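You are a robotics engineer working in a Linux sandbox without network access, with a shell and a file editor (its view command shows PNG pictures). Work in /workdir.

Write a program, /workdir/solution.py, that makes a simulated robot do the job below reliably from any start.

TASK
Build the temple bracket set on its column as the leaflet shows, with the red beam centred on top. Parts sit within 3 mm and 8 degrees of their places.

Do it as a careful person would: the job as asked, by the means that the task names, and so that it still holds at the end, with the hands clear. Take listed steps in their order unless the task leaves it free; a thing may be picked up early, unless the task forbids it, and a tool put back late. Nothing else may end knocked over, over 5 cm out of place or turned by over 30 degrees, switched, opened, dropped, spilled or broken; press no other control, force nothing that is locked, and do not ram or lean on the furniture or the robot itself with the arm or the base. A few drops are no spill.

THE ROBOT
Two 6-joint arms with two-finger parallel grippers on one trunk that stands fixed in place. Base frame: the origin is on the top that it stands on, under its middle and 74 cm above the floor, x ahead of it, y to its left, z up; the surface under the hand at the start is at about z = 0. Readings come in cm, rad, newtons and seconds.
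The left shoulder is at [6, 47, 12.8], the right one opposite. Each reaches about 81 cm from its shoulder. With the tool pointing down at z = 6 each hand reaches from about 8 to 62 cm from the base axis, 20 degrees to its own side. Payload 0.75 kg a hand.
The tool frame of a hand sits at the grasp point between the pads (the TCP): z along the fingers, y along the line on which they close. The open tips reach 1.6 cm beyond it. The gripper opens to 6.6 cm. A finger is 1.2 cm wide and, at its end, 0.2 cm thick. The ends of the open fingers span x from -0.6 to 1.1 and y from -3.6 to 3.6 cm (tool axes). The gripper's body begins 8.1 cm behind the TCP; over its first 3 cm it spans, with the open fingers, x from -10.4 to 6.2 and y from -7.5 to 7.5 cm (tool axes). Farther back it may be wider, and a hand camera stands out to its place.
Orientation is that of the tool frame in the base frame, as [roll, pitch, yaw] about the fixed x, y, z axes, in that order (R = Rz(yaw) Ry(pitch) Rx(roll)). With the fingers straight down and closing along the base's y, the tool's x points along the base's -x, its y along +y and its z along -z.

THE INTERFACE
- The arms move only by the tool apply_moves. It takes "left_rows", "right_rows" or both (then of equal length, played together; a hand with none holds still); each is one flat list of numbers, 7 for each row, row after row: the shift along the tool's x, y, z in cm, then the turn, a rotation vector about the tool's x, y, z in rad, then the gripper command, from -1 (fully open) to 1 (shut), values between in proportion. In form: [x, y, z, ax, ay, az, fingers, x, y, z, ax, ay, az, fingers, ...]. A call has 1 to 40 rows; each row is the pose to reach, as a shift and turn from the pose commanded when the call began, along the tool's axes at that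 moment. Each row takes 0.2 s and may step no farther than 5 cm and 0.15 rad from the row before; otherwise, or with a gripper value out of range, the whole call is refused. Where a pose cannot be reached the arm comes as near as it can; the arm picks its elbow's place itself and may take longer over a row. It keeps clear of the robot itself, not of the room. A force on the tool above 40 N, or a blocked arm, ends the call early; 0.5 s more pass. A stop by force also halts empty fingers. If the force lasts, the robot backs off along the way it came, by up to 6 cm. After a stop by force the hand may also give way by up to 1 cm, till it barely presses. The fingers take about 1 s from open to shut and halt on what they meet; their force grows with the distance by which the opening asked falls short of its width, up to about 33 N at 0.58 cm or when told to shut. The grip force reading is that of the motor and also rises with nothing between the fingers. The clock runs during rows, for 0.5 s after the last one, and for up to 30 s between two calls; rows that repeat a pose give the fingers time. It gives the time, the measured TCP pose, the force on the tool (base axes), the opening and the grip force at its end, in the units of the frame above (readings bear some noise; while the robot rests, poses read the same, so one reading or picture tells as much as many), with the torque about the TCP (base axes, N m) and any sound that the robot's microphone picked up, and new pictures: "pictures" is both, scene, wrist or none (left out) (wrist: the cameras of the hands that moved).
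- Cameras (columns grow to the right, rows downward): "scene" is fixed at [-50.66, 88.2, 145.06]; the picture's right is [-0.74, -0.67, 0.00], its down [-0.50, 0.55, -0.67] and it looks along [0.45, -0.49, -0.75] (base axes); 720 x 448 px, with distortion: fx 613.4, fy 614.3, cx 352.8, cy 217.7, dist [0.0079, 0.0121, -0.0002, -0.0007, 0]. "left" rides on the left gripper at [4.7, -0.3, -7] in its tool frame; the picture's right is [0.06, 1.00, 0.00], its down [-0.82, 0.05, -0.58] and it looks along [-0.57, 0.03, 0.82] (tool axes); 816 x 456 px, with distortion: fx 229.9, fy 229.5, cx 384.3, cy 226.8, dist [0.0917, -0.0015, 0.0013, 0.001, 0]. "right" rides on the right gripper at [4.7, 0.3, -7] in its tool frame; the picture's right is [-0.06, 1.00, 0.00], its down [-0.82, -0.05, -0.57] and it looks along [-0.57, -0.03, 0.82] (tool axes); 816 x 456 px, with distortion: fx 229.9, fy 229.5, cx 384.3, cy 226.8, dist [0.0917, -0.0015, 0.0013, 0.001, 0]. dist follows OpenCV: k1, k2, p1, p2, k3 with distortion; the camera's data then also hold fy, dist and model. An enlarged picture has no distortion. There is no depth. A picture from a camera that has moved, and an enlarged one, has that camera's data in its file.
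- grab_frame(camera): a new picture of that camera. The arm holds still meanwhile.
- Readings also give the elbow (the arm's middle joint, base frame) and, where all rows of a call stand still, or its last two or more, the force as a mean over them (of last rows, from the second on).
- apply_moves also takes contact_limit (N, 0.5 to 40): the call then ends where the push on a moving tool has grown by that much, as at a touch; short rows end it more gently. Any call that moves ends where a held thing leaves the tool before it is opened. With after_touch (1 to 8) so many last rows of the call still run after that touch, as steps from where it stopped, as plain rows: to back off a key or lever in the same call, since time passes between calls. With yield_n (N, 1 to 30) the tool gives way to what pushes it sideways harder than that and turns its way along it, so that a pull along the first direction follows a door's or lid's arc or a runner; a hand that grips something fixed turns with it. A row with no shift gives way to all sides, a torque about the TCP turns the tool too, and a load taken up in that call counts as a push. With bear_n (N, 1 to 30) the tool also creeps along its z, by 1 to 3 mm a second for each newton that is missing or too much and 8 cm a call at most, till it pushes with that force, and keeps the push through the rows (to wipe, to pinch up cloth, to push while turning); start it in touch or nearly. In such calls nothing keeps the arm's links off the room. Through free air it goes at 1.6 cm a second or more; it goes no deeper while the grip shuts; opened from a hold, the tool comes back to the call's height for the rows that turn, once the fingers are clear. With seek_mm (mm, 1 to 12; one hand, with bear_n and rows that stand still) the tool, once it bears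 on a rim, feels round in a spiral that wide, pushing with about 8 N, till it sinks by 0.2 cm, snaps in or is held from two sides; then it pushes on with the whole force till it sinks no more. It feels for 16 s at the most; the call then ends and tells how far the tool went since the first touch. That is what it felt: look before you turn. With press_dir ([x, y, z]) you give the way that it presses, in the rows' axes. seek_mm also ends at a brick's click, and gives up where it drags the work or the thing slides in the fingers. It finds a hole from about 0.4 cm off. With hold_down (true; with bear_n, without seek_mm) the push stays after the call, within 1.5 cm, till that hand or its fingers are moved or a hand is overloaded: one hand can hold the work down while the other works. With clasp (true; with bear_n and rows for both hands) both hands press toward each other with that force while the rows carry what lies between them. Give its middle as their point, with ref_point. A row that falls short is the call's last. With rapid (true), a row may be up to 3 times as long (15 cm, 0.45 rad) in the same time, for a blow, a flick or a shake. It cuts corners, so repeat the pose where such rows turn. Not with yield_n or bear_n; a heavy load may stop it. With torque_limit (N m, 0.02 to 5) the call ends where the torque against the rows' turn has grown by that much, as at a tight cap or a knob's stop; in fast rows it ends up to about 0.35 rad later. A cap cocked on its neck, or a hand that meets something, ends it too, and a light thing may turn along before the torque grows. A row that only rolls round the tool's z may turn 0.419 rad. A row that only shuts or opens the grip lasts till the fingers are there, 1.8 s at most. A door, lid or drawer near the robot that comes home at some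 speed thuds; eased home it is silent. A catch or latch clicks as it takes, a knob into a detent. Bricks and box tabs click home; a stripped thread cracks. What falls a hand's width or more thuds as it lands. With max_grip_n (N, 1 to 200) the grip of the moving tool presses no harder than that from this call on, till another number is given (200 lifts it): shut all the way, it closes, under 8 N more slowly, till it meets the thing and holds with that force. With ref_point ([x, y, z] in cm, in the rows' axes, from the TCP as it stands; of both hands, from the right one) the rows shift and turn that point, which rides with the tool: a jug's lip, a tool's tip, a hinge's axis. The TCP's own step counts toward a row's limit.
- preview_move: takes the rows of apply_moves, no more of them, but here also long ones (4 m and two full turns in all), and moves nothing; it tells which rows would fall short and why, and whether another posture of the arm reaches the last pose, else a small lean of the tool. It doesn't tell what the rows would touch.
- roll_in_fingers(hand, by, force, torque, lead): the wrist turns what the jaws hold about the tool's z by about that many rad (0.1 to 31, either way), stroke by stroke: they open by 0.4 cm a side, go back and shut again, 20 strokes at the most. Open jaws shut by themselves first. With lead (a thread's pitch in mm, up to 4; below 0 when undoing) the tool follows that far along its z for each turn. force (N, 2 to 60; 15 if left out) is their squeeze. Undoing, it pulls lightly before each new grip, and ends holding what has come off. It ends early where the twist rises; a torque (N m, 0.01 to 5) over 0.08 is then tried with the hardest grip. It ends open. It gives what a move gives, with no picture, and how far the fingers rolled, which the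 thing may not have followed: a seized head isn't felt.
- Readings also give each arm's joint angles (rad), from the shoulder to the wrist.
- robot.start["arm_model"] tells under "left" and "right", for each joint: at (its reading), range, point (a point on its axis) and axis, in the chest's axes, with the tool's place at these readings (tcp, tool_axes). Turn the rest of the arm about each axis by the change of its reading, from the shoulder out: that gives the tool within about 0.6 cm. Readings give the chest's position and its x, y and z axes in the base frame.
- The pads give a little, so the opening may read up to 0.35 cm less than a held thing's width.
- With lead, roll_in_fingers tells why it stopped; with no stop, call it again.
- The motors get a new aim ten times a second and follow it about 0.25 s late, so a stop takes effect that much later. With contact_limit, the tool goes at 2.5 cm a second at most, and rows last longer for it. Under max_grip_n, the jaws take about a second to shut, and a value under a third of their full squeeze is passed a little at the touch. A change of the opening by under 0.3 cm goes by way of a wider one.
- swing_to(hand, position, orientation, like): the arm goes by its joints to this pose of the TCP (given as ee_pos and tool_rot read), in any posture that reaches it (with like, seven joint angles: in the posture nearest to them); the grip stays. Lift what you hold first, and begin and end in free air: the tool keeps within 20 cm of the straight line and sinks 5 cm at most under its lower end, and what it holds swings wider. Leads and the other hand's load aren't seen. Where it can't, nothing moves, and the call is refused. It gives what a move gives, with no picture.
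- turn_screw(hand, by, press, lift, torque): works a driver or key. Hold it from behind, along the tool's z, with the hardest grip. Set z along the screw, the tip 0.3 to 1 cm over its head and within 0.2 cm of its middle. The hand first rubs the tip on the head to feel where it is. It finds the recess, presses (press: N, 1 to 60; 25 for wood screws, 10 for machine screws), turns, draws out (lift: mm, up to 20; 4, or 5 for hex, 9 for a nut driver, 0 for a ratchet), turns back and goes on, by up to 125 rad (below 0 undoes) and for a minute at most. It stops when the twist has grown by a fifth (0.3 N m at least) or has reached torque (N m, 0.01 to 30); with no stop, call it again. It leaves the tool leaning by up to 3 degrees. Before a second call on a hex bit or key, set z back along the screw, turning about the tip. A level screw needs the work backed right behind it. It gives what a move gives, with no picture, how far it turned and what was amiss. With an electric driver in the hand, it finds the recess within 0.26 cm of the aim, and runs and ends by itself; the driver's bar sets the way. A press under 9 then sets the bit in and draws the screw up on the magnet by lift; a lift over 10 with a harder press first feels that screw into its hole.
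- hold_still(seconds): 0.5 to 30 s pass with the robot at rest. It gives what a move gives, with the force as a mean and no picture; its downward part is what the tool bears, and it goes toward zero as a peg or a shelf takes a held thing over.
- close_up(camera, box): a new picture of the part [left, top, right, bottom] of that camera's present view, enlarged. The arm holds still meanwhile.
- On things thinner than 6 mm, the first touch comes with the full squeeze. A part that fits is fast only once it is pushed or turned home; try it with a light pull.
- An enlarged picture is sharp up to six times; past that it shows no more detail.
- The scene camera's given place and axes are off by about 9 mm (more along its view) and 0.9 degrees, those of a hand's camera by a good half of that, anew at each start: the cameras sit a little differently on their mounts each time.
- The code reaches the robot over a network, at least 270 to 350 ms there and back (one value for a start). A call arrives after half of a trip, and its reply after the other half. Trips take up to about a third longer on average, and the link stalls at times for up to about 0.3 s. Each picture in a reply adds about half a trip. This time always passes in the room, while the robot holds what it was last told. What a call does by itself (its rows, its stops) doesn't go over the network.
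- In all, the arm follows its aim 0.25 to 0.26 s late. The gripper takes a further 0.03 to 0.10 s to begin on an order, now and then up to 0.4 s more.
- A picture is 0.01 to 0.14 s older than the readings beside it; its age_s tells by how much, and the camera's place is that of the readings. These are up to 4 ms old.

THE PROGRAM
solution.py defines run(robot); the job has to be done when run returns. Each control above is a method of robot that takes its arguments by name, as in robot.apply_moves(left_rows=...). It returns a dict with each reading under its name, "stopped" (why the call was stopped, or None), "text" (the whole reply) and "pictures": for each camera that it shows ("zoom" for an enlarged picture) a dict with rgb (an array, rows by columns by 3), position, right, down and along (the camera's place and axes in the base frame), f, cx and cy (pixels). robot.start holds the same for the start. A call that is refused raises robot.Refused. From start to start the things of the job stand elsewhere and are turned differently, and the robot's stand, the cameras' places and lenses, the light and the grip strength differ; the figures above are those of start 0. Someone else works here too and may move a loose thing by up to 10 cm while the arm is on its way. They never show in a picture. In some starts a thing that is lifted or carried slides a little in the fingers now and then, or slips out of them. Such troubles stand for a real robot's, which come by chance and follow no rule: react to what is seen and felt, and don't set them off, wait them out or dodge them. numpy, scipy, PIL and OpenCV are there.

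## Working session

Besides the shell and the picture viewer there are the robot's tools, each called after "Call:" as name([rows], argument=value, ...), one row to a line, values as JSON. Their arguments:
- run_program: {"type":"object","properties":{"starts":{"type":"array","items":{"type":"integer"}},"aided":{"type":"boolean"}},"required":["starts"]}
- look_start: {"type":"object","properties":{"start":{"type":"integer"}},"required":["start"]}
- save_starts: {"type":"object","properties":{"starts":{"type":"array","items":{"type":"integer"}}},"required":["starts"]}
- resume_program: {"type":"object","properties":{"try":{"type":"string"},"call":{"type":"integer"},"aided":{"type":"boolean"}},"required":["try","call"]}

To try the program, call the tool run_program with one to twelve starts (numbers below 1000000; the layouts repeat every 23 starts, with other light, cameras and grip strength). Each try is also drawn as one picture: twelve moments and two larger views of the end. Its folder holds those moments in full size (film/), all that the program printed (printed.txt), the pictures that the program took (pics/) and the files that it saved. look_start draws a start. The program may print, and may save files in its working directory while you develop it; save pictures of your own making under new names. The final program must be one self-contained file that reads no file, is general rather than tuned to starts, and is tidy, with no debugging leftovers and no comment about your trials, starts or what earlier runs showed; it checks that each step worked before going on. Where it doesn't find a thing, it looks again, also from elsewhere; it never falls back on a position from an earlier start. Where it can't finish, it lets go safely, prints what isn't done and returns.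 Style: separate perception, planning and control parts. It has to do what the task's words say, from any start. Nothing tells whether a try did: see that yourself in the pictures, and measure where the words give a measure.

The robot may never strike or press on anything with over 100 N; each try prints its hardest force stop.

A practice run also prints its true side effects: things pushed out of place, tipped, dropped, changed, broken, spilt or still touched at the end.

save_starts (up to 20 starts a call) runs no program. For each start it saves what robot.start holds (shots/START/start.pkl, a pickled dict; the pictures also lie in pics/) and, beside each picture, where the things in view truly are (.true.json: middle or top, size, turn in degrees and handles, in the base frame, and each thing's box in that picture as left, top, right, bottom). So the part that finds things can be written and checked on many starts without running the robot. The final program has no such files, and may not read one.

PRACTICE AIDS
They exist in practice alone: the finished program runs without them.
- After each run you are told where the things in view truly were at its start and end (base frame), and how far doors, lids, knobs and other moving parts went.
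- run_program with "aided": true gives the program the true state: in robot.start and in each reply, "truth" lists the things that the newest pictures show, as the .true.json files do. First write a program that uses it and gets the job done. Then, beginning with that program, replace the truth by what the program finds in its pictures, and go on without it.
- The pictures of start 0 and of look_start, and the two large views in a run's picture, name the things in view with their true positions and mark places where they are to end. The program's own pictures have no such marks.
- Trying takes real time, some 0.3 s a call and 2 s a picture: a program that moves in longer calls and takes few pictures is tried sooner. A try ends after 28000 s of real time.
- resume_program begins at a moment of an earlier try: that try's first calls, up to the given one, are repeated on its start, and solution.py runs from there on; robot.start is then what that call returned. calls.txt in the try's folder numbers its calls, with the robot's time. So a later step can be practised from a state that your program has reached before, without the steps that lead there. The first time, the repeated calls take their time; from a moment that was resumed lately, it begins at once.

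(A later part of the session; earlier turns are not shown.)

```bash
cd /workdir && wc -l src/* && cat mk.sh && cat src/a_head.py src/b_kit.py
```

```text
   188 src/a_head.py
   159 src/b_kit.py
   287 src/c_fit.py
   214 src/d_find.py
    55 src/e_room.py
    49 src/f_kin.py
   366 src/g_plan.py
   198 src/h_arm.py
   215 src/i_watch.py
   406 src/j_build.py
  2137 total
#!/bin/bash
cd /workdir; cat src/*.py > solution.py; if [ "$1" != final ]; then cat devlayer.py $1 >> solution.py; fi; python3 -c "import solution" && wc -l solution.py
"""Builds the temple bracket set on its column.

Lengths are in cm, angles in rad, poses are 4 x 4 matrices in the base frame.
The file has four parts: geometry, perception, planning and control.
"""
import itertools
from dataclasses import dataclass

import cv2
import numpy as np
from scipy.linalg import block_diag
from scipy.ndimage import gaussian_filter1d, maximum_filter1d, median_filter, uniform_filter1d
from scipy.spatial import ConvexHull
from scipy.spatial.transform import Rotation

# ======================================================================
# Geometry
# ======================================================================

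UP = np.array([0.0, 0.0, 1.0])
RANDOM = np.random.default_rng(0)


def rot(vector):
    return cv2.Rodrigues(np.asarray(vector, float))[0]


def rotvec(matrix):
    return Rotation.from_matrix(matrix).as_rotvec()


def rot_x(angle):
    return rot([angle, 0, 0])


def rot_y(angle):
    return rot([0, angle, 0])


def rot_z(angle):
    return rot([0, 0, angle])


def pose(position=(0, 0, 0), rotation=None):
    result = np.eye(4)
    result[:3, 3] = position
    if rotation is not None:
        result[:3, :3] = rotation
    return result


def upright(x, y, z, yaw):
    return pose((x, y, z), rot_z(yaw))


def inverse(frame):
    return pose(-frame[:3, :3].T @ frame[:3, 3], frame[:3, :3].T)


def carry(frame, points):
    """Points given in a frame, expressed in the frame's parent."""
    return np.asarray(points, float) @ frame[:3, :3].T + frame[:3, 3]


def shifted(frame, shift):
    return pose(frame[:3, 3] + shift, frame[:3, :3])


def moved(frame, step):
    """The frame after a shift and a turn about its origin, both in base axes."""
    return pose(frame[:3, 3] + step[:3], rot(step[3:]) @ frame[:3, :3])


def difference(frame, origin):
    """The step for which moved(origin, step) is the frame."""
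    return np.r_[frame[:3, 3] - origin[:3, 3], rotvec(frame[:3, :3] @ origin[:3, :3].T)]


def offset_from(frame, origin):
    """Shift and turn of a frame from another, in the axes of the other."""
    return difference(inverse(origin) @ frame, np.eye(4))


def yaw_of(frame):
    return np.arctan2(frame[1, 0], frame[0, 0])


def tilt_of(frame):
    return np.arccos(np.clip(frame[2, 2], -1, 1))


def wrap(angle, period=2 * np.pi):
    return (angle + period / 2) % period - period / 2


def length(vector):
    return np.sqrt(np.einsum("...i,...i", vector, vector))


def in_own_axes(frame, play):
    """Likely errors along and about the axes of a frame's parent, taken into the frame's own."""
    return length(np.kron(np.eye(2), frame[:3, :3].T) * play)


def ramp(value, low, high):
    """0 at low, 1 at high, linear between them."""
    return np.clip((value - low) / (high - low), 0, 1)


ANYTHING, WOOD, REDDISH, RED, BLACK, GOLD, STONE, UNSURE = range(8)


class Solid:
    """A convex piece of one material."""

    def __init__(self, corners, material=UNSURE):
        self.corners = np.array(corners, float)
        self.material = material
        self.centre = (self.corners.min(0) + self.corners.max(0)) / 2
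        self.radius = length(self.corners - self.centre).max()
        hull = ConvexHull(self.corners)
        self.planes = np.unique(hull.equations.round(6) + 0.0, axis=0)
        normals = hull.equations[:, :3]
        self.edges = np.array([
            [*self.corners[np.delete(hull.simplices[face], k)], normals[face], normals[other]]
            for (face, k), other in np.ndenumerate(hull.neighbors)
            if other > face and normals[face] @ normals[other] < 0.9995])


class Shape:
    """A rigid union of solids. An edge holds its two ends and its two faces' normals."""

    def __init__(self, solids):
        self.solids = solids
        self.edges = np.concatenate([solid.edges for solid in solids])
        self.corners = np.concatenate([solid.corners for solid in solids])
        self.low, self.high = self.corners.min(0), self.corners.max(0)

    def distance(self, points, limit):
        """Distance of points from the surface, below zero inside, cut off at the limit."""
        bound = length(np.maximum(np.maximum(self.low - points, points - self.high), 0))
        result = np.minimum(bound, limit)
        near = bound < limit
        if near.any():
            gap = np.min([(points[near] @ solid.planes[:, :3].T + solid.planes[:, 3]).max(1)
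                          for solid in self.solids], axis=0)
            result[near] = np.minimum(np.where(gap > 0, np.maximum(gap, bound[near]), gap), limit)
        return result


def resting(shape, rotation):
    """The pose in which a shape, turned so, touches the table with its middle over the origin."""
    corners = shape.corners @ rotation.T
    return pose(-(corners.min(0) + corners.max(0) * (1, 1, 0)) / (2, 2, 1), rotation)


class Body:
    """A frame that may have a shape, and that rides on its parent."""

    def __init__(self, shape=None, local=np.eye(4), parent=None):
        self.shape, self.local, self.parent = shape, local, parent
        self.expected = None  # the local pose that fits are drawn to, if not the last one

    @property
    def pose(self):
        return self.parent.pose @ self.local if self.parent else self.local

    def rides_on(self, other):
        return self is other or (self.parent is not None and self.parent.rides_on(other))

    def attach(self, parent):
        self.local = inverse(parent.pose) @ self.pose if parent else self.pose
        self.parent, self.expected = parent, None


def cuboid(xs, ys, zs):
    return list(itertools.product(xs, ys, zs))


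def square_taper(levels, x=0.0):
    return [point for half, z in levels for point in cuboid((x - half, x + half), (-half, half), [z])]


def round_taper(levels):
    angles = np.arange(36) * np.pi / 18
    return [(r * np.cos(angle), r * np.sin(angle), z) for r, z in levels for angle in angles]


# ======================================================================
# The kit. A part's origin is the middle of its underside, and its x axis
# runs along its length or its channel.
# ======================================================================

COLUMN_TOP = 7.8
LARGE_FLOOR = 2.0
SMALL_FLOOR = 1.3
ARM_HEIGHT = 2.6
INNER_PEG = 5.34
OUTER_PEG = 9.04
FOOT = np.array([7.02, 5.22, 1.75])


def column_shape():
    return Shape([
        Solid(cuboid((-FOOT[0], FOOT[0]), (-FOOT[1], FOOT[1]), (0, FOOT[2])), STONE),
        Solid(round_taper([(2.8, FOOT[2]), (3.2, 2.64), (2.95, 2.82)]), RED),
        Solid(round_taper([(2.42, 2.7), (2.42, 6.92), (2.12, COLUMN_TOP)]), RED),
        Solid(square_taper([(0.8, COLUMN_TOP), (0.8, 8.65), (0.7, 9.0)]), WOOD)])


def large_block_shape():
    ears = [Solid(cuboid((i * 0.96, i * 2.85), (j * 0.96, j * 2.85), (LARGE_FLOOR, 3.5)), WOOD)
            for i in (-1, 1) for j in (-1, 1)]
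    levels = [(2.1, 0), (2.5, 0.63), (2.85, 1.37), (2.85, LARGE_FLOOR)]
    return Shape([Solid(square_taper(levels), WOOD)] + ears)


def small_block_shape():
    ears = [Solid(cuboid((-1.55, 1.55), (j * 0.96, j * 1.55), (SMALL_FLOOR, 2.3)), WOOD)
            for j in (-1, 1)]
    levels = [(1.18, 0), (1.55, 0.76), (1.55, SMALL_FLOOR)]
    return Shape([Solid(square_taper(levels), WOOD)] + ears)


def arm_shape(half_length, material, pegs):
    """Reddish arms are notched from above, black ones from below."""
    def rim(x, z, chamfer):
        narrow = 0.9 - abs(chamfer)
        return cuboid([x], (-narrow, narrow), [z]) + cuboid([x], (-0.9, 0.9), [z + chamfer])

    notch, chamfer = 0.95, 0.15
    underside = [(notch, 0)] + [(half_length - back, z) for back, z in
                                [(3, 0), (1.85, 0.07), (0.9, 0.36), (0.3, 0.8), (0, 1.4)]]
    solids = [Solid(sum((rim(i * x, z, chamfer) + rim(i * x, ARM_HEIGHT, -chamfer)
                         for x, z in underside), []), material) for i in (-1, 1)]
    outer = (0, chamfer) if material == REDDISH else (ARM_HEIGHT, -chamfer)
    bridge = sum((rim(x, *outer) + rim(x, ARM_HEIGHT / 2, 0) for x in (-notch, notch)), [])
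    peg = [(0.4, ARM_HEIGHT), (0.4, ARM_HEIGHT + 0.38), (0.28, ARM_HEIGHT + 0.6)]
    return Shape(solids + [Solid(bridge, material)] + [Solid(square_taper(peg, x), WOOD) for x in pegs])


def beam_shape():
    profile = [(0.77, 0), (0.895, 0.12), (0.895, 1.75), (0.64, 2.22), (0.28, 2.41)]
    return Shape([
        Solid([point for y, z in profile for point in cuboid(span, (-y, y), [z])], material)
        for span, material in [((-11.33, 11.33), RED), ((-12, -11.33), GOLD), ((11.33, 12), GOLD)]])


@dataclass(eq=False)
class Kind:
    name: str
    shape: Shape
    material: int
    period: float = np.pi  # the turn after which it looks the same
    falls: tuple = ((np.pi / 2, 0, 0),)  # the turns after which it lies still when it has fallen over


COLUMN = Kind("column", column_shape(), RED, np.pi, ())
LARGE_BLOCK = Kind("large block", large_block_shape(), WOOD, np.pi / 2, ((np.pi, 0, 0), (np.pi / 2, 0, 0), (1, 0, 0)))
SMALL_BLOCK = Kind("small block", small_block_shape(), WOOD, np.pi,
                   ((np.pi, 0, 0), (np.pi / 2, 0, 0), (0, np.pi / 2, 0), (1.12, 0, 0), (0, 1.12, 0)))
SHORT_REDDISH = Kind("short reddish arm", arm_shape(6.8, REDDISH, (-INNER_PEG, INNER_PEG)), REDDISH)
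SHORT_BLACK = Kind("short black arm", arm_shape(6.8, BLACK, (-INNER_PEG, INNER_PEG)), BLACK)
LONG_REDDISH = Kind("long reddish arm", arm_shape(10.6, REDDISH, (-OUTER_PEG, OUTER_PEG)), REDDISH)
LONG_BLACK = Kind("long black arm", arm_shape(10.0, BLACK, (0,)), BLACK)
BEAM = Kind("red beam", beam_shape(), RED)
KINDS = [COLUMN, BEAM, LONG_REDDISH, LONG_BLACK, LARGE_BLOCK, SHORT_REDDISH, SHORT_BLACK, SMALL_BLOCK]


class Part(Body):
    def __init__(self, kind, local, parent=None):
        super().__init__(kind.shape, local, parent)
        self.kind = kind

    @property
    def middle(self):
        return carry(self.pose, (self.shape.low + self.shape.high) / 2)


def fallen(frame):
    return tilt_of(frame) > 0.8


def alike_poses(kind, frame):
    return [frame @ upright(0, 0, 0, turn) for turn in np.arange(0, 6.2, kind.period)]


def nearest_alike(kind, frame, other):
    return min(alike_poses(kind, frame), key=lambda alike: length(difference(alike, other)[3:]))


@dataclass(eq=False)
class Step:
    """One part of the leaflet. Steps refer to each other by their numbers; the column is 0."""
    kind: Kind
    place: np.ndarray  # in the column's frame
    base: int  # the step whose part it moves with
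    entry: float  # height over its place at which it begins to engage
    across: tuple = ()  # steps whose channels or notches must take it
    along: tuple = ()  # steps between which it must be centred lengthwise


def leaflet_steps():
    short = COLUMN_TOP + LARGE_FLOOR
    lower = short + ARM_HEIGHT
    long = lower + SMALL_FLOOR
    upper = long + ARM_HEIGHT
    cross = np.pi / 2
    return [
        Step(COLUMN, np.eye(4), 0, 0),
        Step(LARGE_BLOCK, upright(0, 0, COLUMN_TOP, 0), 0, 1.2),
        Step(SHORT_REDDISH, upright(0, 0, short, 0), 1, 1.5),
        Step(SHORT_BLACK, upright(0, 0, short, cross), 1, ARM_HEIGHT, across=(1,), along=(2,)),
        Step(SMALL_BLOCK, upright(0, INNER_PEG, lower, cross), 3, 0.6),
        Step(SMALL_BLOCK, upright(0, -INNER_PEG, lower, cross), 3, 0.6),
        Step(SMALL_BLOCK, upright(INNER_PEG, 0, lower, 0), 2, 0.6),
        Step(SMALL_BLOCK, upright(-INNER_PEG, 0, lower, 0), 2, 0.6),
        Step(LONG_REDDISH, upright(0, 0, long, 0), 1, 1.0, across=(6, 7), along=(4, 5)),
        Step(LONG_BLACK, upright(0, 0, long, cross), 1, ARM_HEIGHT, across=(4, 5), along=(8,)),
        Step(SMALL_BLOCK, upright(0, 0, upper, 0), 9, 0.6),
        Step(SMALL_BLOCK, upright(OUTER_PEG, 0, upper, 0), 8, 0.6),
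        Step(SMALL_BLOCK, upright(-OUTER_PEG, 0, upper, 0), 8, 0.6),
        Step(BEAM, upright(0, 0, upper + SMALL_FLOOR, 0), 8, 1.0, across=(10, 11, 12), along=(0, 10))]


STEPS = leaflet_steps()


def finger_shape(side):
    """A finger as the hand's camera sees it, from its pad. Only its end is known exactly."""
    def section(z, back, front, inner, outer):
        return [(back, side * inner, z), (back, side * outer, z),
                (front, side * inner, z), (front, side * outer, z)]

    middle = section(-1, -1.155, 1.22, 0.25, 1.34)
    return Shape([
        Solid(section(1.5, -0.25, 0.75, 0, 0.16) + middle, BLACK),
        Solid(section(-1, -1.25, 1.3, 0.15, 1.45) + section(-6.5, -3.5, 2.7, 0.6, 4.2))])


FINGERS = {side: finger_shape(side) for side in (-1, 1)}

# The hand behind the fingers: rail, wrist, camera bracket and camera.
HAND_BOXES = [((-2, 2), (-7.6, 7.6), (-10.3, -7.3)), ((-3.6, 3), (-3, 3), (-22, -10.3)),
              ((-11.2, -3.6), (-2.2, 2.2), (-14.4, -10.4)), ((2, 6.3), (-1, 1), (-9.4, -7.2))]
```

```bash
cd /workdir && cat src/f_kin.py src/g_plan.py
```

```text
# ======================================================================
# Planning: kinematics
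# ======================================================================

SIDES = ("left", "right")
SHOULDER = {"left": np.array([6, 47, 12.8]), "right": np.array([6, -47, 12.8])}
UPPER_ARM, FOREARM, HAND, BEND = 30.585, 30.0, 19.97, 0.196
LOWEST = np.array([-3.0, -1.7, 0.1, -2.9, 0.15, -2.95])
HIGHEST = np.array([3.0, 1.17, 3.0, 2.9, 2.12, 2.95])
FULL_OPENING = 6.6
DOWN = np.diag([-1.0, 1.0, -1.0])


def links(side, joints):
    """Elbows, wrists and tool poses for rows of joint angles."""
    waist, shoulder, elbow = np.transpose(joints)[:3]
    upper = Rotation.from_euler("ZY", np.c_[waist, shoulder + BEND])
    fore = Rotation.from_euler("ZY", np.c_[waist, shoulder + elbow])
    hand = (fore * Rotation.from_euler("ZYZ", np.asarray(joints)[:, 3:])).as_matrix()
    elbows = SHOULDER[side] + upper.apply(UPPER_ARM * UP)
    wrists = elbows + fore.apply(FOREARM * UP)
    tools = np.tile(np.eye(4), (len(hand), 1, 1))
    tools[:, :3, :3], tools[:, :3, 3] = hand, wrists + HAND * hand[:, :, 2]
    return elbows, wrists, tools


def tool_at(side, joints):
    return links(side, [joints])[2][0]


def stretch(side, tool):
    """Distance from the shoulder to the wrist."""
    return length(tool[:3, 3] - HAND * tool[:3, 2] - SHOULDER[side])


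def joints_for(side, tool):
    """Joint angles for a tool pose, elbow up. Out of reach, the arm points straight at it."""
    wrist = tool[:3, 3] - HAND * tool[:3, 2] - SHOULDER[side]
    span = np.clip(length(wrist), 1, UPPER_ARM + FOREARM - 1e-3)
    lift = np.arccos((UPPER_ARM ** 2 + span ** 2 - FOREARM ** 2) / (2 * UPPER_ARM * span))
    fold = np.arccos((UPPER_ARM ** 2 + FOREARM ** 2 - span ** 2) / (2 * UPPER_ARM * FOREARM))
    waist = np.arctan2(wrist[1], wrist[0])
    shoulder = np.arctan2(length(wrist[:2]), wrist[2]) - lift - BEND
    elbow = np.pi - fold + BEND
    rest = (rot_z(waist) @ rot_y(shoulder + elbow)).T @ tool[:3, :3]
    return np.array([waist, shoulder, elbow, np.arctan2(rest[1, 2], rest[0, 2]),
                     np.arccos(np.clip(rest[2, 2], -1, 1)), np.arctan2(rest[2, 1], -rest[2, 0])])


# ======================================================================
# Planning: clearance and paths
# ======================================================================

TABLE = Body(block((-50, 150), (-200, 200), (-20, 0)))
MAST = Body(Shape([Solid(round_taper([(5.5, 0), (5, 6)])), Solid(round_taper([(3.5, 6), (3.5, 100)]))]))
BASE_SHAPE = Shape([Solid(round_taper([(10.5, 0), (10.5, 1.5)])), Solid(round_taper([(7, 0), (7, 8), (5.5, 16)]))])
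BERTH_SHAPE = Shape([Solid(round_taper([(13, 0), (13, 5)])), Solid(round_taper([(10.5, 6), (5.5, 15)]))])
BASES = [Body(BASE_SHAPE, pose(SHOULDER[side] * (1, 1, 0))) for side in SIDES]
BERTHS = [Body(BERTH_SHAPE, base.pose) for base in BASES]  # the robot keeps its hands this far off its bases
HAND_SHAPE = Shape([Solid(cuboid(*box)) for box in HAND_BOXES])
LINK_SHAPE = block((-3.2, 3.2), (-4.2, 4.2), (-2, 33))


def grid(box, spacing):
    return cuboid(*(np.linspace(low, high, int((high - low) / spacing) + 2) for low, high in box))


HAND_POINTS = np.array([point for box in HAND_BOXES for point in grid(box, 3.2)])


def finger_points(opening):
    sections = [(1.6, -0.3, 0.8, 0.2), (0.7, -0.55, 0.9, 0.55), (-0.2, -0.87, 1.07, 0.97),
                (-1.5, -1.4, 1.4, 1.55), (-3, -2.1, 2.1, 2.1), (-5, -2.9, 2.9, 2.3)]
    return np.array([(x, side * (opening / 2 + y), z) for z, back, front, outer in sections
                     for x in (back, front) for y in (0, outer) for side in (-1, 1)])


def link_bodies(side, joints):
    """The upper arm and the forearm."""
    waist = rot_z(joints[0])
    return [Body(LINK_SHAPE, pose(SHOULDER[side], waist @ rot_y(joints[1] + BEND))),
            Body(LINK_SHAPE, pose(links(side, [joints])[0][0], waist @ rot_y(joints[1] + joints[2])))]


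def carry_all(frames, points):
    frames = np.asarray(frames)
    return points @ frames[:, :3, :3].transpose(0, 2, 1) + frames[:, None, :3, 3]


def clearance(points, obstacles, limit=4.0):
    flat = points.reshape(-1, 3)
    result = np.full(len(flat), limit)
    extent = cuboid(*((axis.min(), axis.max()) for axis in flat.T))
    for body in obstacles:
        into_body = inverse(body.pose)
        corners = carry(into_body, extent)
        if (corners.min(0) < body.shape.high + limit).all() and (corners.max(0) > body.shape.low - limit).all():
            result = np.minimum(result, body.shape.distance(carry(into_body, flat), limit))
    return result.reshape(points.shape[:-1])


def arm_clearance(arm, joints, points, obstacles):
    """For rows of joint angles: the clearance of points on the tool, and then that of the forearm."""
    elbows, wrists, tools = links(arm.side, joints)
    tools[:, :3, 3] += arm.error[:3]
    tools[:, :3, :3] = rot(arm.error[3:]) @ tools[:, :3, :3]
    spots = carry_all(tools, points)
    upper = (elbows - SHOULDER[arm.side])[:, None] / UPPER_ARM
    from_shoulder = spots - SHOULDER[arm.side]
    beside = from_shoulder - upper * np.clip((from_shoulder * upper).sum(-1, keepdims=True), 0, UPPER_ARM)
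    forearm = elbows[:, None] + np.linspace(0, 1, 7)[:, None] * (wrists - elbows)[:, None]
    return np.c_[np.minimum(clearance(spots, obstacles), length(beside) - 2.5),
                 clearance(forearm, obstacles, 8.0).min(1) - 4]


def densify(path, step):
    """Joint angles along a path, no more than the step apart."""
    return np.concatenate([path[:1]] + [np.linspace(start, end, int(np.abs(end - start).max() / step) + 2)[1:]
                                        for start, end in zip(path, path[1:])])


def detour(side, start, goal, share, boldness):
    """A random posture above the way from start to goal."""
    shares = np.clip(share + RANDOM.normal(0, 0.5 * boldness * RANDOM.random(), 6), -0.2, 1.2)
    joints = start + shares * (goal - start)
    tool = shifted(tool_at(side, joints), [*RANDOM.normal(0, 4 * boldness, 2), RANDOM.uniform(0, 22)])
    outward = rot_z(joints[0])[:, 0]
    for _ in range(30):
        tool = shifted(tool, -outward * (stretch(side, tool) > 57.5))
    return np.clip(np.r_[joints_for(side, tool)[:5], joints[5]], LOWEST, HIGHEST)


def find_path(arm, goal, obstacles):
    """Joint angles that lead to the goal well clear of everything, or None."""
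    start, points = arm.joints, arm.outline_points()
    ends = carry_all(links(arm.side, [start, goal])[2], np.r_[points, [[0, 0, -HAND]]])
    end_gaps = arm_clearance(arm, [start, goal], points, obstacles)

    def shortfall(joints):
        spots = carry_all(links(arm.side, joints)[2], np.r_[points, [[0, 0, -HAND]]])
        needed = np.minimum(0.75 * end_gaps, end_gaps - 0.2)[:, None] + 0.12 * length(spots - ends[:, None])
        return (np.minimum(needed.min(0), 3.5) - arm_clearance(arm, joints, points, obstacles)).max()

    def effort(path):
        return length(np.diff(path, axis=0) * (1.6, 1.6, 1.2, 1, 1, 0.8)).sum()

    least, best = 1.5, None
    for boldness in np.linspace(0.2, 2.4, 12):
        paths = [np.array([start, detour(arm.side, start, goal, 0.1, boldness),
                           detour(arm.side, start, goal, 0.9, boldness), goal]) for _ in range(24)]
        for path in sorted([np.array([start, goal])] + paths, key=effort):
            lack = shortfall(densify(path, 0.3))
            if lack < least:
                lack = shortfall(densify(path, 0.05))
            if lack <= 0:
                return path
            if lack < least:
                least, best = lack, path
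    return best


# ======================================================================
# Planning: grasps, seats and places to pass a part on
# ======================================================================

PAD = np.array([0.25, 0, 1.0])  # the middle of the pads' grip, in the tool's frame
HOPELESS = 100.0


@dataclass(eq=False)
class Grasp:
    tool: np.ndarray  # in the part's frame
    width: float
    cost: float
    builds: bool  # whether the camera sees enough of the joint to build with it


def grasps_of(kind):
    """Grips are (turn of the hand, place along the part, height, width, cost, fit for building)."""
    if kind is SMALL_BLOCK:
        grips = [(0, 0, 1.6, 3.1, 0, True), (np.pi / 2, 0, 1.0, 3.1, 4, True)]
    elif kind is LARGE_BLOCK:
        grips = [(0, 0, 1.6, 5.7, 0, True), (np.pi / 2, 0, 1.6, 5.7, 0, True)]
    else:
        building = {SHORT_REDDISH: [(2.1, 2.15, 0.3), (4.0, 1.7, 0)], SHORT_BLACK: [(2.1, 2.15, 0), (4.0, 1.7, 0.3)],
                    LONG_REDDISH: [(2.3, 1.6, 0)], LONG_BLACK: [(2.5, 1.7, 0), (3.4, 1.8, 0.3)],
                    BEAM: [(2.8, 1.2, 0)]}[kind]
        grips = [(0, along, height, 1.8, cost, True) for along, height, cost in building]
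        grips += [(0, along, 1.3 if kind is BEAM else 1.6, 1.8, (along / 4) ** 2, False)
                  for along in (-6.5, -4, -2.2, 4.5, 6.5) if abs(along) < kind.shape.high[0] - 2.4]
    best_lean = {LARGE_BLOCK: -0.45, SMALL_BLOCK: -0.1}.get(kind, 0)  # lets the camera see under a block
    return [Grasp(upright(0, 0, 0, turn + flip) @ pose((along, 0, height), rot_y(lean) @ DOWN) @ pose(-PAD),
                  width, cost + ((lean - best_lean) / 0.4) ** 2, builds)
            for turn, along, height, width, cost, builds in grips
            for flip in (0, np.pi) for lean in np.radians(np.arange(-50, 51, 10))]


def righting_grasps_of(kind):
    """Grips on a part that has fallen over. A block is taken with the hand leaning toward its top,
    so that leaning the other way rights it. A long part is taken by its top and its underside."""
    if kind.material == WOOD:
        height, width = 1.6 if kind is LARGE_BLOCK else 1.15, 2 * kind.shape.high[1]
        return [Grasp(upright(0, 0, height, turn) @ pose(rotation=rot_y(lean) @ DOWN) @ pose(-PAD),
                      width, 15 * abs(lean), False)
                for turn in np.arange(4) * np.pi / 2 for lean in np.radians(np.arange(-175, 181, 5))]
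    width = min(kind.shape.high[2], ARM_HEIGHT)
    return [Grasp(upright(0, 0, width / 2, flip) @ pose((along, 0, 0), rot_x(roll) @ rot_y(lean) @ DOWN)
                  @ pose(-PAD - (0, 0, 0.1)), width, (lean / 0.4) ** 2, False)
            for flip in (0, np.pi) for along in (-2.8, 2.8) for roll in (-np.pi / 2, np.pi / 2)
            for lean in np.radians(np.arange(-40, 41, 10))]


GRASPS = {kind: grasps_of(kind) for kind in KINDS if kind is not COLUMN}
RIGHTING_GRASPS = {kind: righting_grasps_of(kind) for kind in GRASPS}


def grasps_at(kind, frame):
    return (RIGHTING_GRASPS if fallen(frame) else GRASPS)[kind]


def way_out(tool, rise):
    """The poses through which a hand leaves a part: up along the pads' faces, then back."""
    upward = UP - tool[2, 1] * tool[:3, 1]
    raised = shifted(tool, rise * upward)
    return raised, shifted(raised @ pose((0, 0, -5)), upward)


def pose_costs(arm, tools, openings, obstacles, rise):
    """How awkward each tool pose is, with the way out of it."""
    costs = np.full(len(tools), HOPELESS)
    error = arm.error
    readings = [moved(tool, -error) for tool in tools]
    spans = np.array([stretch(arm.side, shifted(reading, rise * UP)) for reading in readings])
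    possible = (spans < 59.6) & (np.array(tools)[:, 2, 2] < -0.5)
    for opening in set(openings):
        chosen = np.flatnonzero(possible & (np.array(openings) == opening))
        if not chosen.size:
            continue
        joints = np.array([joints_for(arm.side, reading) for index in chosen
                           for reading in (readings[index], *way_out(readings[index], rise))])
        room = np.minimum(joints - LOWEST, HIGHEST - joints).reshape(len(chosen), -1).min(1)
        points = np.r_[finger_points(opening), HAND_POINTS]
        doubt = np.minimum(0.1 + 0.075 * np.r_[length(points - (0, 0, 1.6)), HAND], 1)
        gap = (arm_clearance(arm, joints, points, obstacles) / doubt).reshape(len(chosen), -1).min(1)
        costs[chosen] = (4 * ramp(spans[chosen], 56, 59.6) ** 2 + 5 * ramp(room, 0.15, 0) ** 2
                         + 12 * ramp(gap, 3, 0) ** 3 + HOPELESS * ((room < 0) | (gap < 0)))
    return costs


def pick_options(arm, kind, frame, obstacles, rolls=(0,)):
    """For each grasp: the cost of taking the part with it, and the tool's pose for that.

    Beside a wall the hand may come in rolled; the part then rights itself between the pads.
    """
    grasps = grasps_at(kind, frame)
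    tools = [frame @ grasp.tool @ pose(PAD, rot_x(roll)) @ pose(-PAD) for roll in rolls for grasp in grasps]
    openings = [min(grasp.width + 1.2, FULL_OPENING) for grasp in grasps] * len(rolls)
    costs = pose_costs(arm, tools, openings, obstacles, 2.5).reshape(len(rolls), -1)
    costs += 14 * np.abs(rolls)[:, None] + [grasp.cost for grasp in grasps]
    return costs.min(0), [tools[roll * len(grasps) + index] for index, roll in enumerate(costs.argmin(0))]


def place_costs(arm, kind, frame, grasps, obstacles, rise):
    """Costs of setting a part down, for each of the alike poses and each grasp."""
    tools = [target @ grasp.tool for target in alike_poses(kind, frame) for grasp in grasps]
    openings = [grasp.width + 0.6 for grasp in grasps] * (len(tools) // len(grasps))
    return pose_costs(arm, tools, openings, obstacles, rise).reshape(-1, len(grasps))


def seat_of(step, built):
    """Where a step's part fits the parts built so far as they really sit."""
    def implied(number):
        return built[number].pose @ inverse(STEPS[number].place) @ step.place

    nominal = implied(0)
    offset = offset_from(implied(step.base), nominal)
    if step.kind is SMALL_BLOCK:
        return moved(nominal, np.r_[nominal[:3, :3] @ offset[:3], 0, 0, offset[5]])
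    if step.across:
        along = np.array([(inverse(step.place) @ STEPS[number].place)[0, 3] for number in step.across])
        aside = np.array([offset_from(built[number].pose, nominal)[1] for number in step.across])
        offset[1] = aside.mean()
        offset[5] = (along @ aside + offset[5]) / (along @ along + 1)
    if step.along:
        offset[0] = np.mean([offset_from(built[number].pose, nominal)[0] for number in step.along])
    return nominal @ upright(*offset[:3], offset[5] - np.clip(offset[5], -0.003, 0.003))


@dataclass
class Move:
    """A part is taken by an arm. If there is a spot, it is to be set down there."""
    cost: float
    arm: object
    part: Part
    grasp: Grasp
    tool: np.ndarray  # in the part's frame, as the hand comes in
    spot: np.ndarray = None
    uses: int = 0  # how often the hand has tried to go on with this grip


class Planner:
    """Chooses how a part gets to its seat, given what stands where."""

    def __init__(self, arms, fixed, parts, step, seat):
        self.arms, self.fixed, self.parts, self.kind = arms, fixed, parts, step.kind
        self.centre = (seat @ inverse(step.place))[:2, 3]
        grasps = GRASPS[self.kind]
        unfit = np.array([HOPELESS * (not grasp.builds) for grasp in grasps])
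        self.building = {arm: place_costs(arm, self.kind, seat, grasps, fixed, step.entry + 2).min(0) + unfit
                         for arm in arms}

    def around(self, part):
        return self.fixed + [other for other in self.parts if other is not part]

    def plan(self, parts, whim):
        """The best move for any one of the parts. The whim stirs the costs, to try other ways."""
        parts = [part for part in parts if fallen(part.pose)] or parts
        takings = {}
        for part, arm in itertools.product(parts, self.arms):
            costs, tools = pick_options(arm, self.kind, part.pose, self.around(part))
            if 4 < costs.min() < 1.3 * HOPELESS:
                costs, tools = pick_options(arm, self.kind, part.pose, self.around(part), (0, -0.17, 0.17, -0.34, 0.34))
            costs += 10 * ramp(length(part.pose[:2, 3] - self.centre), 10, 22) * (len(parts) > 1)  # first those in the way
            takings[part, arm] = costs + whim * RANDOM.random(len(costs)), tools
        best = min((self.cheapest(part, arm, *taking, self.further(arm, part.pose))
                    for (part, arm), taking in takings.items()), key=lambda move: move.cost)
        floor = min(costs.min() for costs, _ in takings.values()) + min(map(min, self.building.values()))
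        if best.cost < floor + 6:
            return best
        part = min(takings, key=lambda key: takings[key][0].min())[0]
        for relay in self.relays(part, {arm: takings[part, arm] for arm in self.arms}, whim):
            best = min(best, relay, key=lambda move: move.cost)
            if best.cost < floor + 4:
                break
        return best

    def cheapest(self, part, arm, costs, tools, further, spot=None):
        index = np.argmin(costs + further)
        return Move((costs + further)[index], arm, part, grasps_at(self.kind, part.pose)[index],
                    inverse(part.pose) @ tools[index], spot)

    def further(self, arm, frame):
        return 0 if fallen(frame) else self.building[arm]

    def onward(self, spot, around):
        """The cost of going on with a part that has been set down at a spot."""
        return min((pick_options(arm, self.kind, spot, around)[0] + self.further(arm, spot)).min() for arm in self.arms)

    def relays(self, part, takings, whim):
        """Moves to free spots from which the part can be built in."""
        around = self.around(part)
        givers = [arm for arm, (costs, _) in takings.items() if costs.min() < HOPELESS]
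        for crowding, spot in self.free_spots(around, givers) if givers else []:
            onward = self.onward(spot, around)
            for arm in givers if onward < HOPELESS else []:
                setting = place_costs(arm, self.kind, spot, GRASPS[self.kind], around, 4).min(0)
                yield self.cheapest(part, arm, *takings[arm],
                                    setting + onward + crowding + 3 + whim * RANDOM.random(), spot)

    def spot_for_held(self, arm):
        """Where the part in a hand is best set down, as nearly upright as the hand can lean."""
        hanging = DOWN @ arm.held.local[:3, :3]
        axis = np.cross(hanging[:, 2], UP)
        tilt = np.arctan2(length(axis), hanging[2, 2])
        righting = min(tilt, 0.7) if self.kind.material == WOOD else tilt * (not arm.holds_sideways())
        rest = resting(self.kind.shape, rot(axis * righting / (length(axis) + 1e-9)) @ hanging)
        around, options = self.around(arm.held), []
        for crowding, stand in self.free_spots(around, [arm]):
            for spot in (stand @ rest, stand @ upright(0, 0, 0, np.pi) @ rest):
                options.append((crowding + place_costs(arm, self.kind, spot, [arm.grasp()], around, 4).min(), spot))
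        cost, spot = min(sorted(options, key=lambda option: option[0])[:16],
                         key=lambda option: option[0] + 0.5 * min(self.onward(option[1], around), HOPELESS))
        return spot if cost < HOPELESS else None

    def handover(self, giver):
        """A pose in the air for a part held sideways, and the move by which the other hand takes it there."""
        part, taker = giver.held, next(arm for arm in self.arms if arm is not giver)
        frames = [upright(*RANDOM.uniform((12, -12, 7, 0), (46, 12, 30, 2 * np.pi)))
                  @ pose(rotation=rot_x(RANDOM.choice((-1, 1)) * RANDOM.uniform(0.7, 0.87))) for _ in range(1200)]
        frames = [frame for frame in frames if frame[:2, 2] @ SHOULDER[taker.side][:2] > 22]
        tools = [frame @ inverse(part.local) for frame in frames]
        costs = pose_costs(giver, tools, [FULL_OPENING] * len(tools), self.around(part), 3)
        costs += 0.1 * np.array(frames)[:, 2, 3]
        costs += HOPELESS * (clearance(carry_all(tools, giver.outline_points()), self.around(part)).min(1) < 3)
        grasps = [grasp for grasp in GRASPS[self.kind] if not grasp.builds]
        options = []
        for index in np.argsort(costs)[:25]:
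            hand = [Body(body.shape, tools[index] @ inverse(giver.tool.pose) @ body.pose)
                    for body in (giver.tool, *giver.fingers)]
            taking = pose_costs(taker, [frames[index] @ grasp.tool for grasp in grasps], [4.0] * len(grasps),
                                self.around(part) + hand, 3) + [grasp.cost for grasp in grasps]
            grasp = grasps[taking.argmin()]
            options.append((frames[index], Move(costs[index] + taking.min(), taker, part, grasp, grasp.tool)))
        return min(options, key=lambda option: option[1].cost)

    def free_spots(self, around, givers, count=30):
        """Varied poses on the table, with room around them and near to a giver and a builder."""
        shape = self.kind.shape
        spots = np.array([upright(x, y, 0, yaw) for x in np.arange(8, 54, 2.5) for y in np.arange(-45, 25, 2.5)
                          for yaw in np.arange(0, self.kind.period - 0.01, np.pi / 12)])
        footprint = np.array(grid([*zip(shape.low[:2], shape.high[:2]), (1.5, 1.5)], 2.5))[::2]
        gaps = clearance(carry_all(spots, footprint), [body for body in around if body is not TABLE]).min(1)
        crowding = 4 * ramp(gaps, 4, 1) ** 2 + HOPELESS * (gaps < 1.2)

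        def strain(arm):
            away = spots[:, :2, 3] - SHOULDER[arm.side][:2]
            lengthwise = np.abs((away * spots[:, :2, 0]).sum(1)) / length(away)
            return (np.maximum(length(away) - 47 - 6 * lengthwise, 0) / 5) ** 2 + 4 * ramp(length(away), 32, 18)

        rank = (crowding + np.min([strain(arm) for arm in givers], axis=0)
                + np.min([strain(arm) + self.building[arm].min() for arm in self.arms], axis=0))
        order = np.argsort(rank + RANDOM.random(len(rank)))[:count]
        return [(crowding[index], spots[index]) for index in order if rank[index] < HOPELESS]
```

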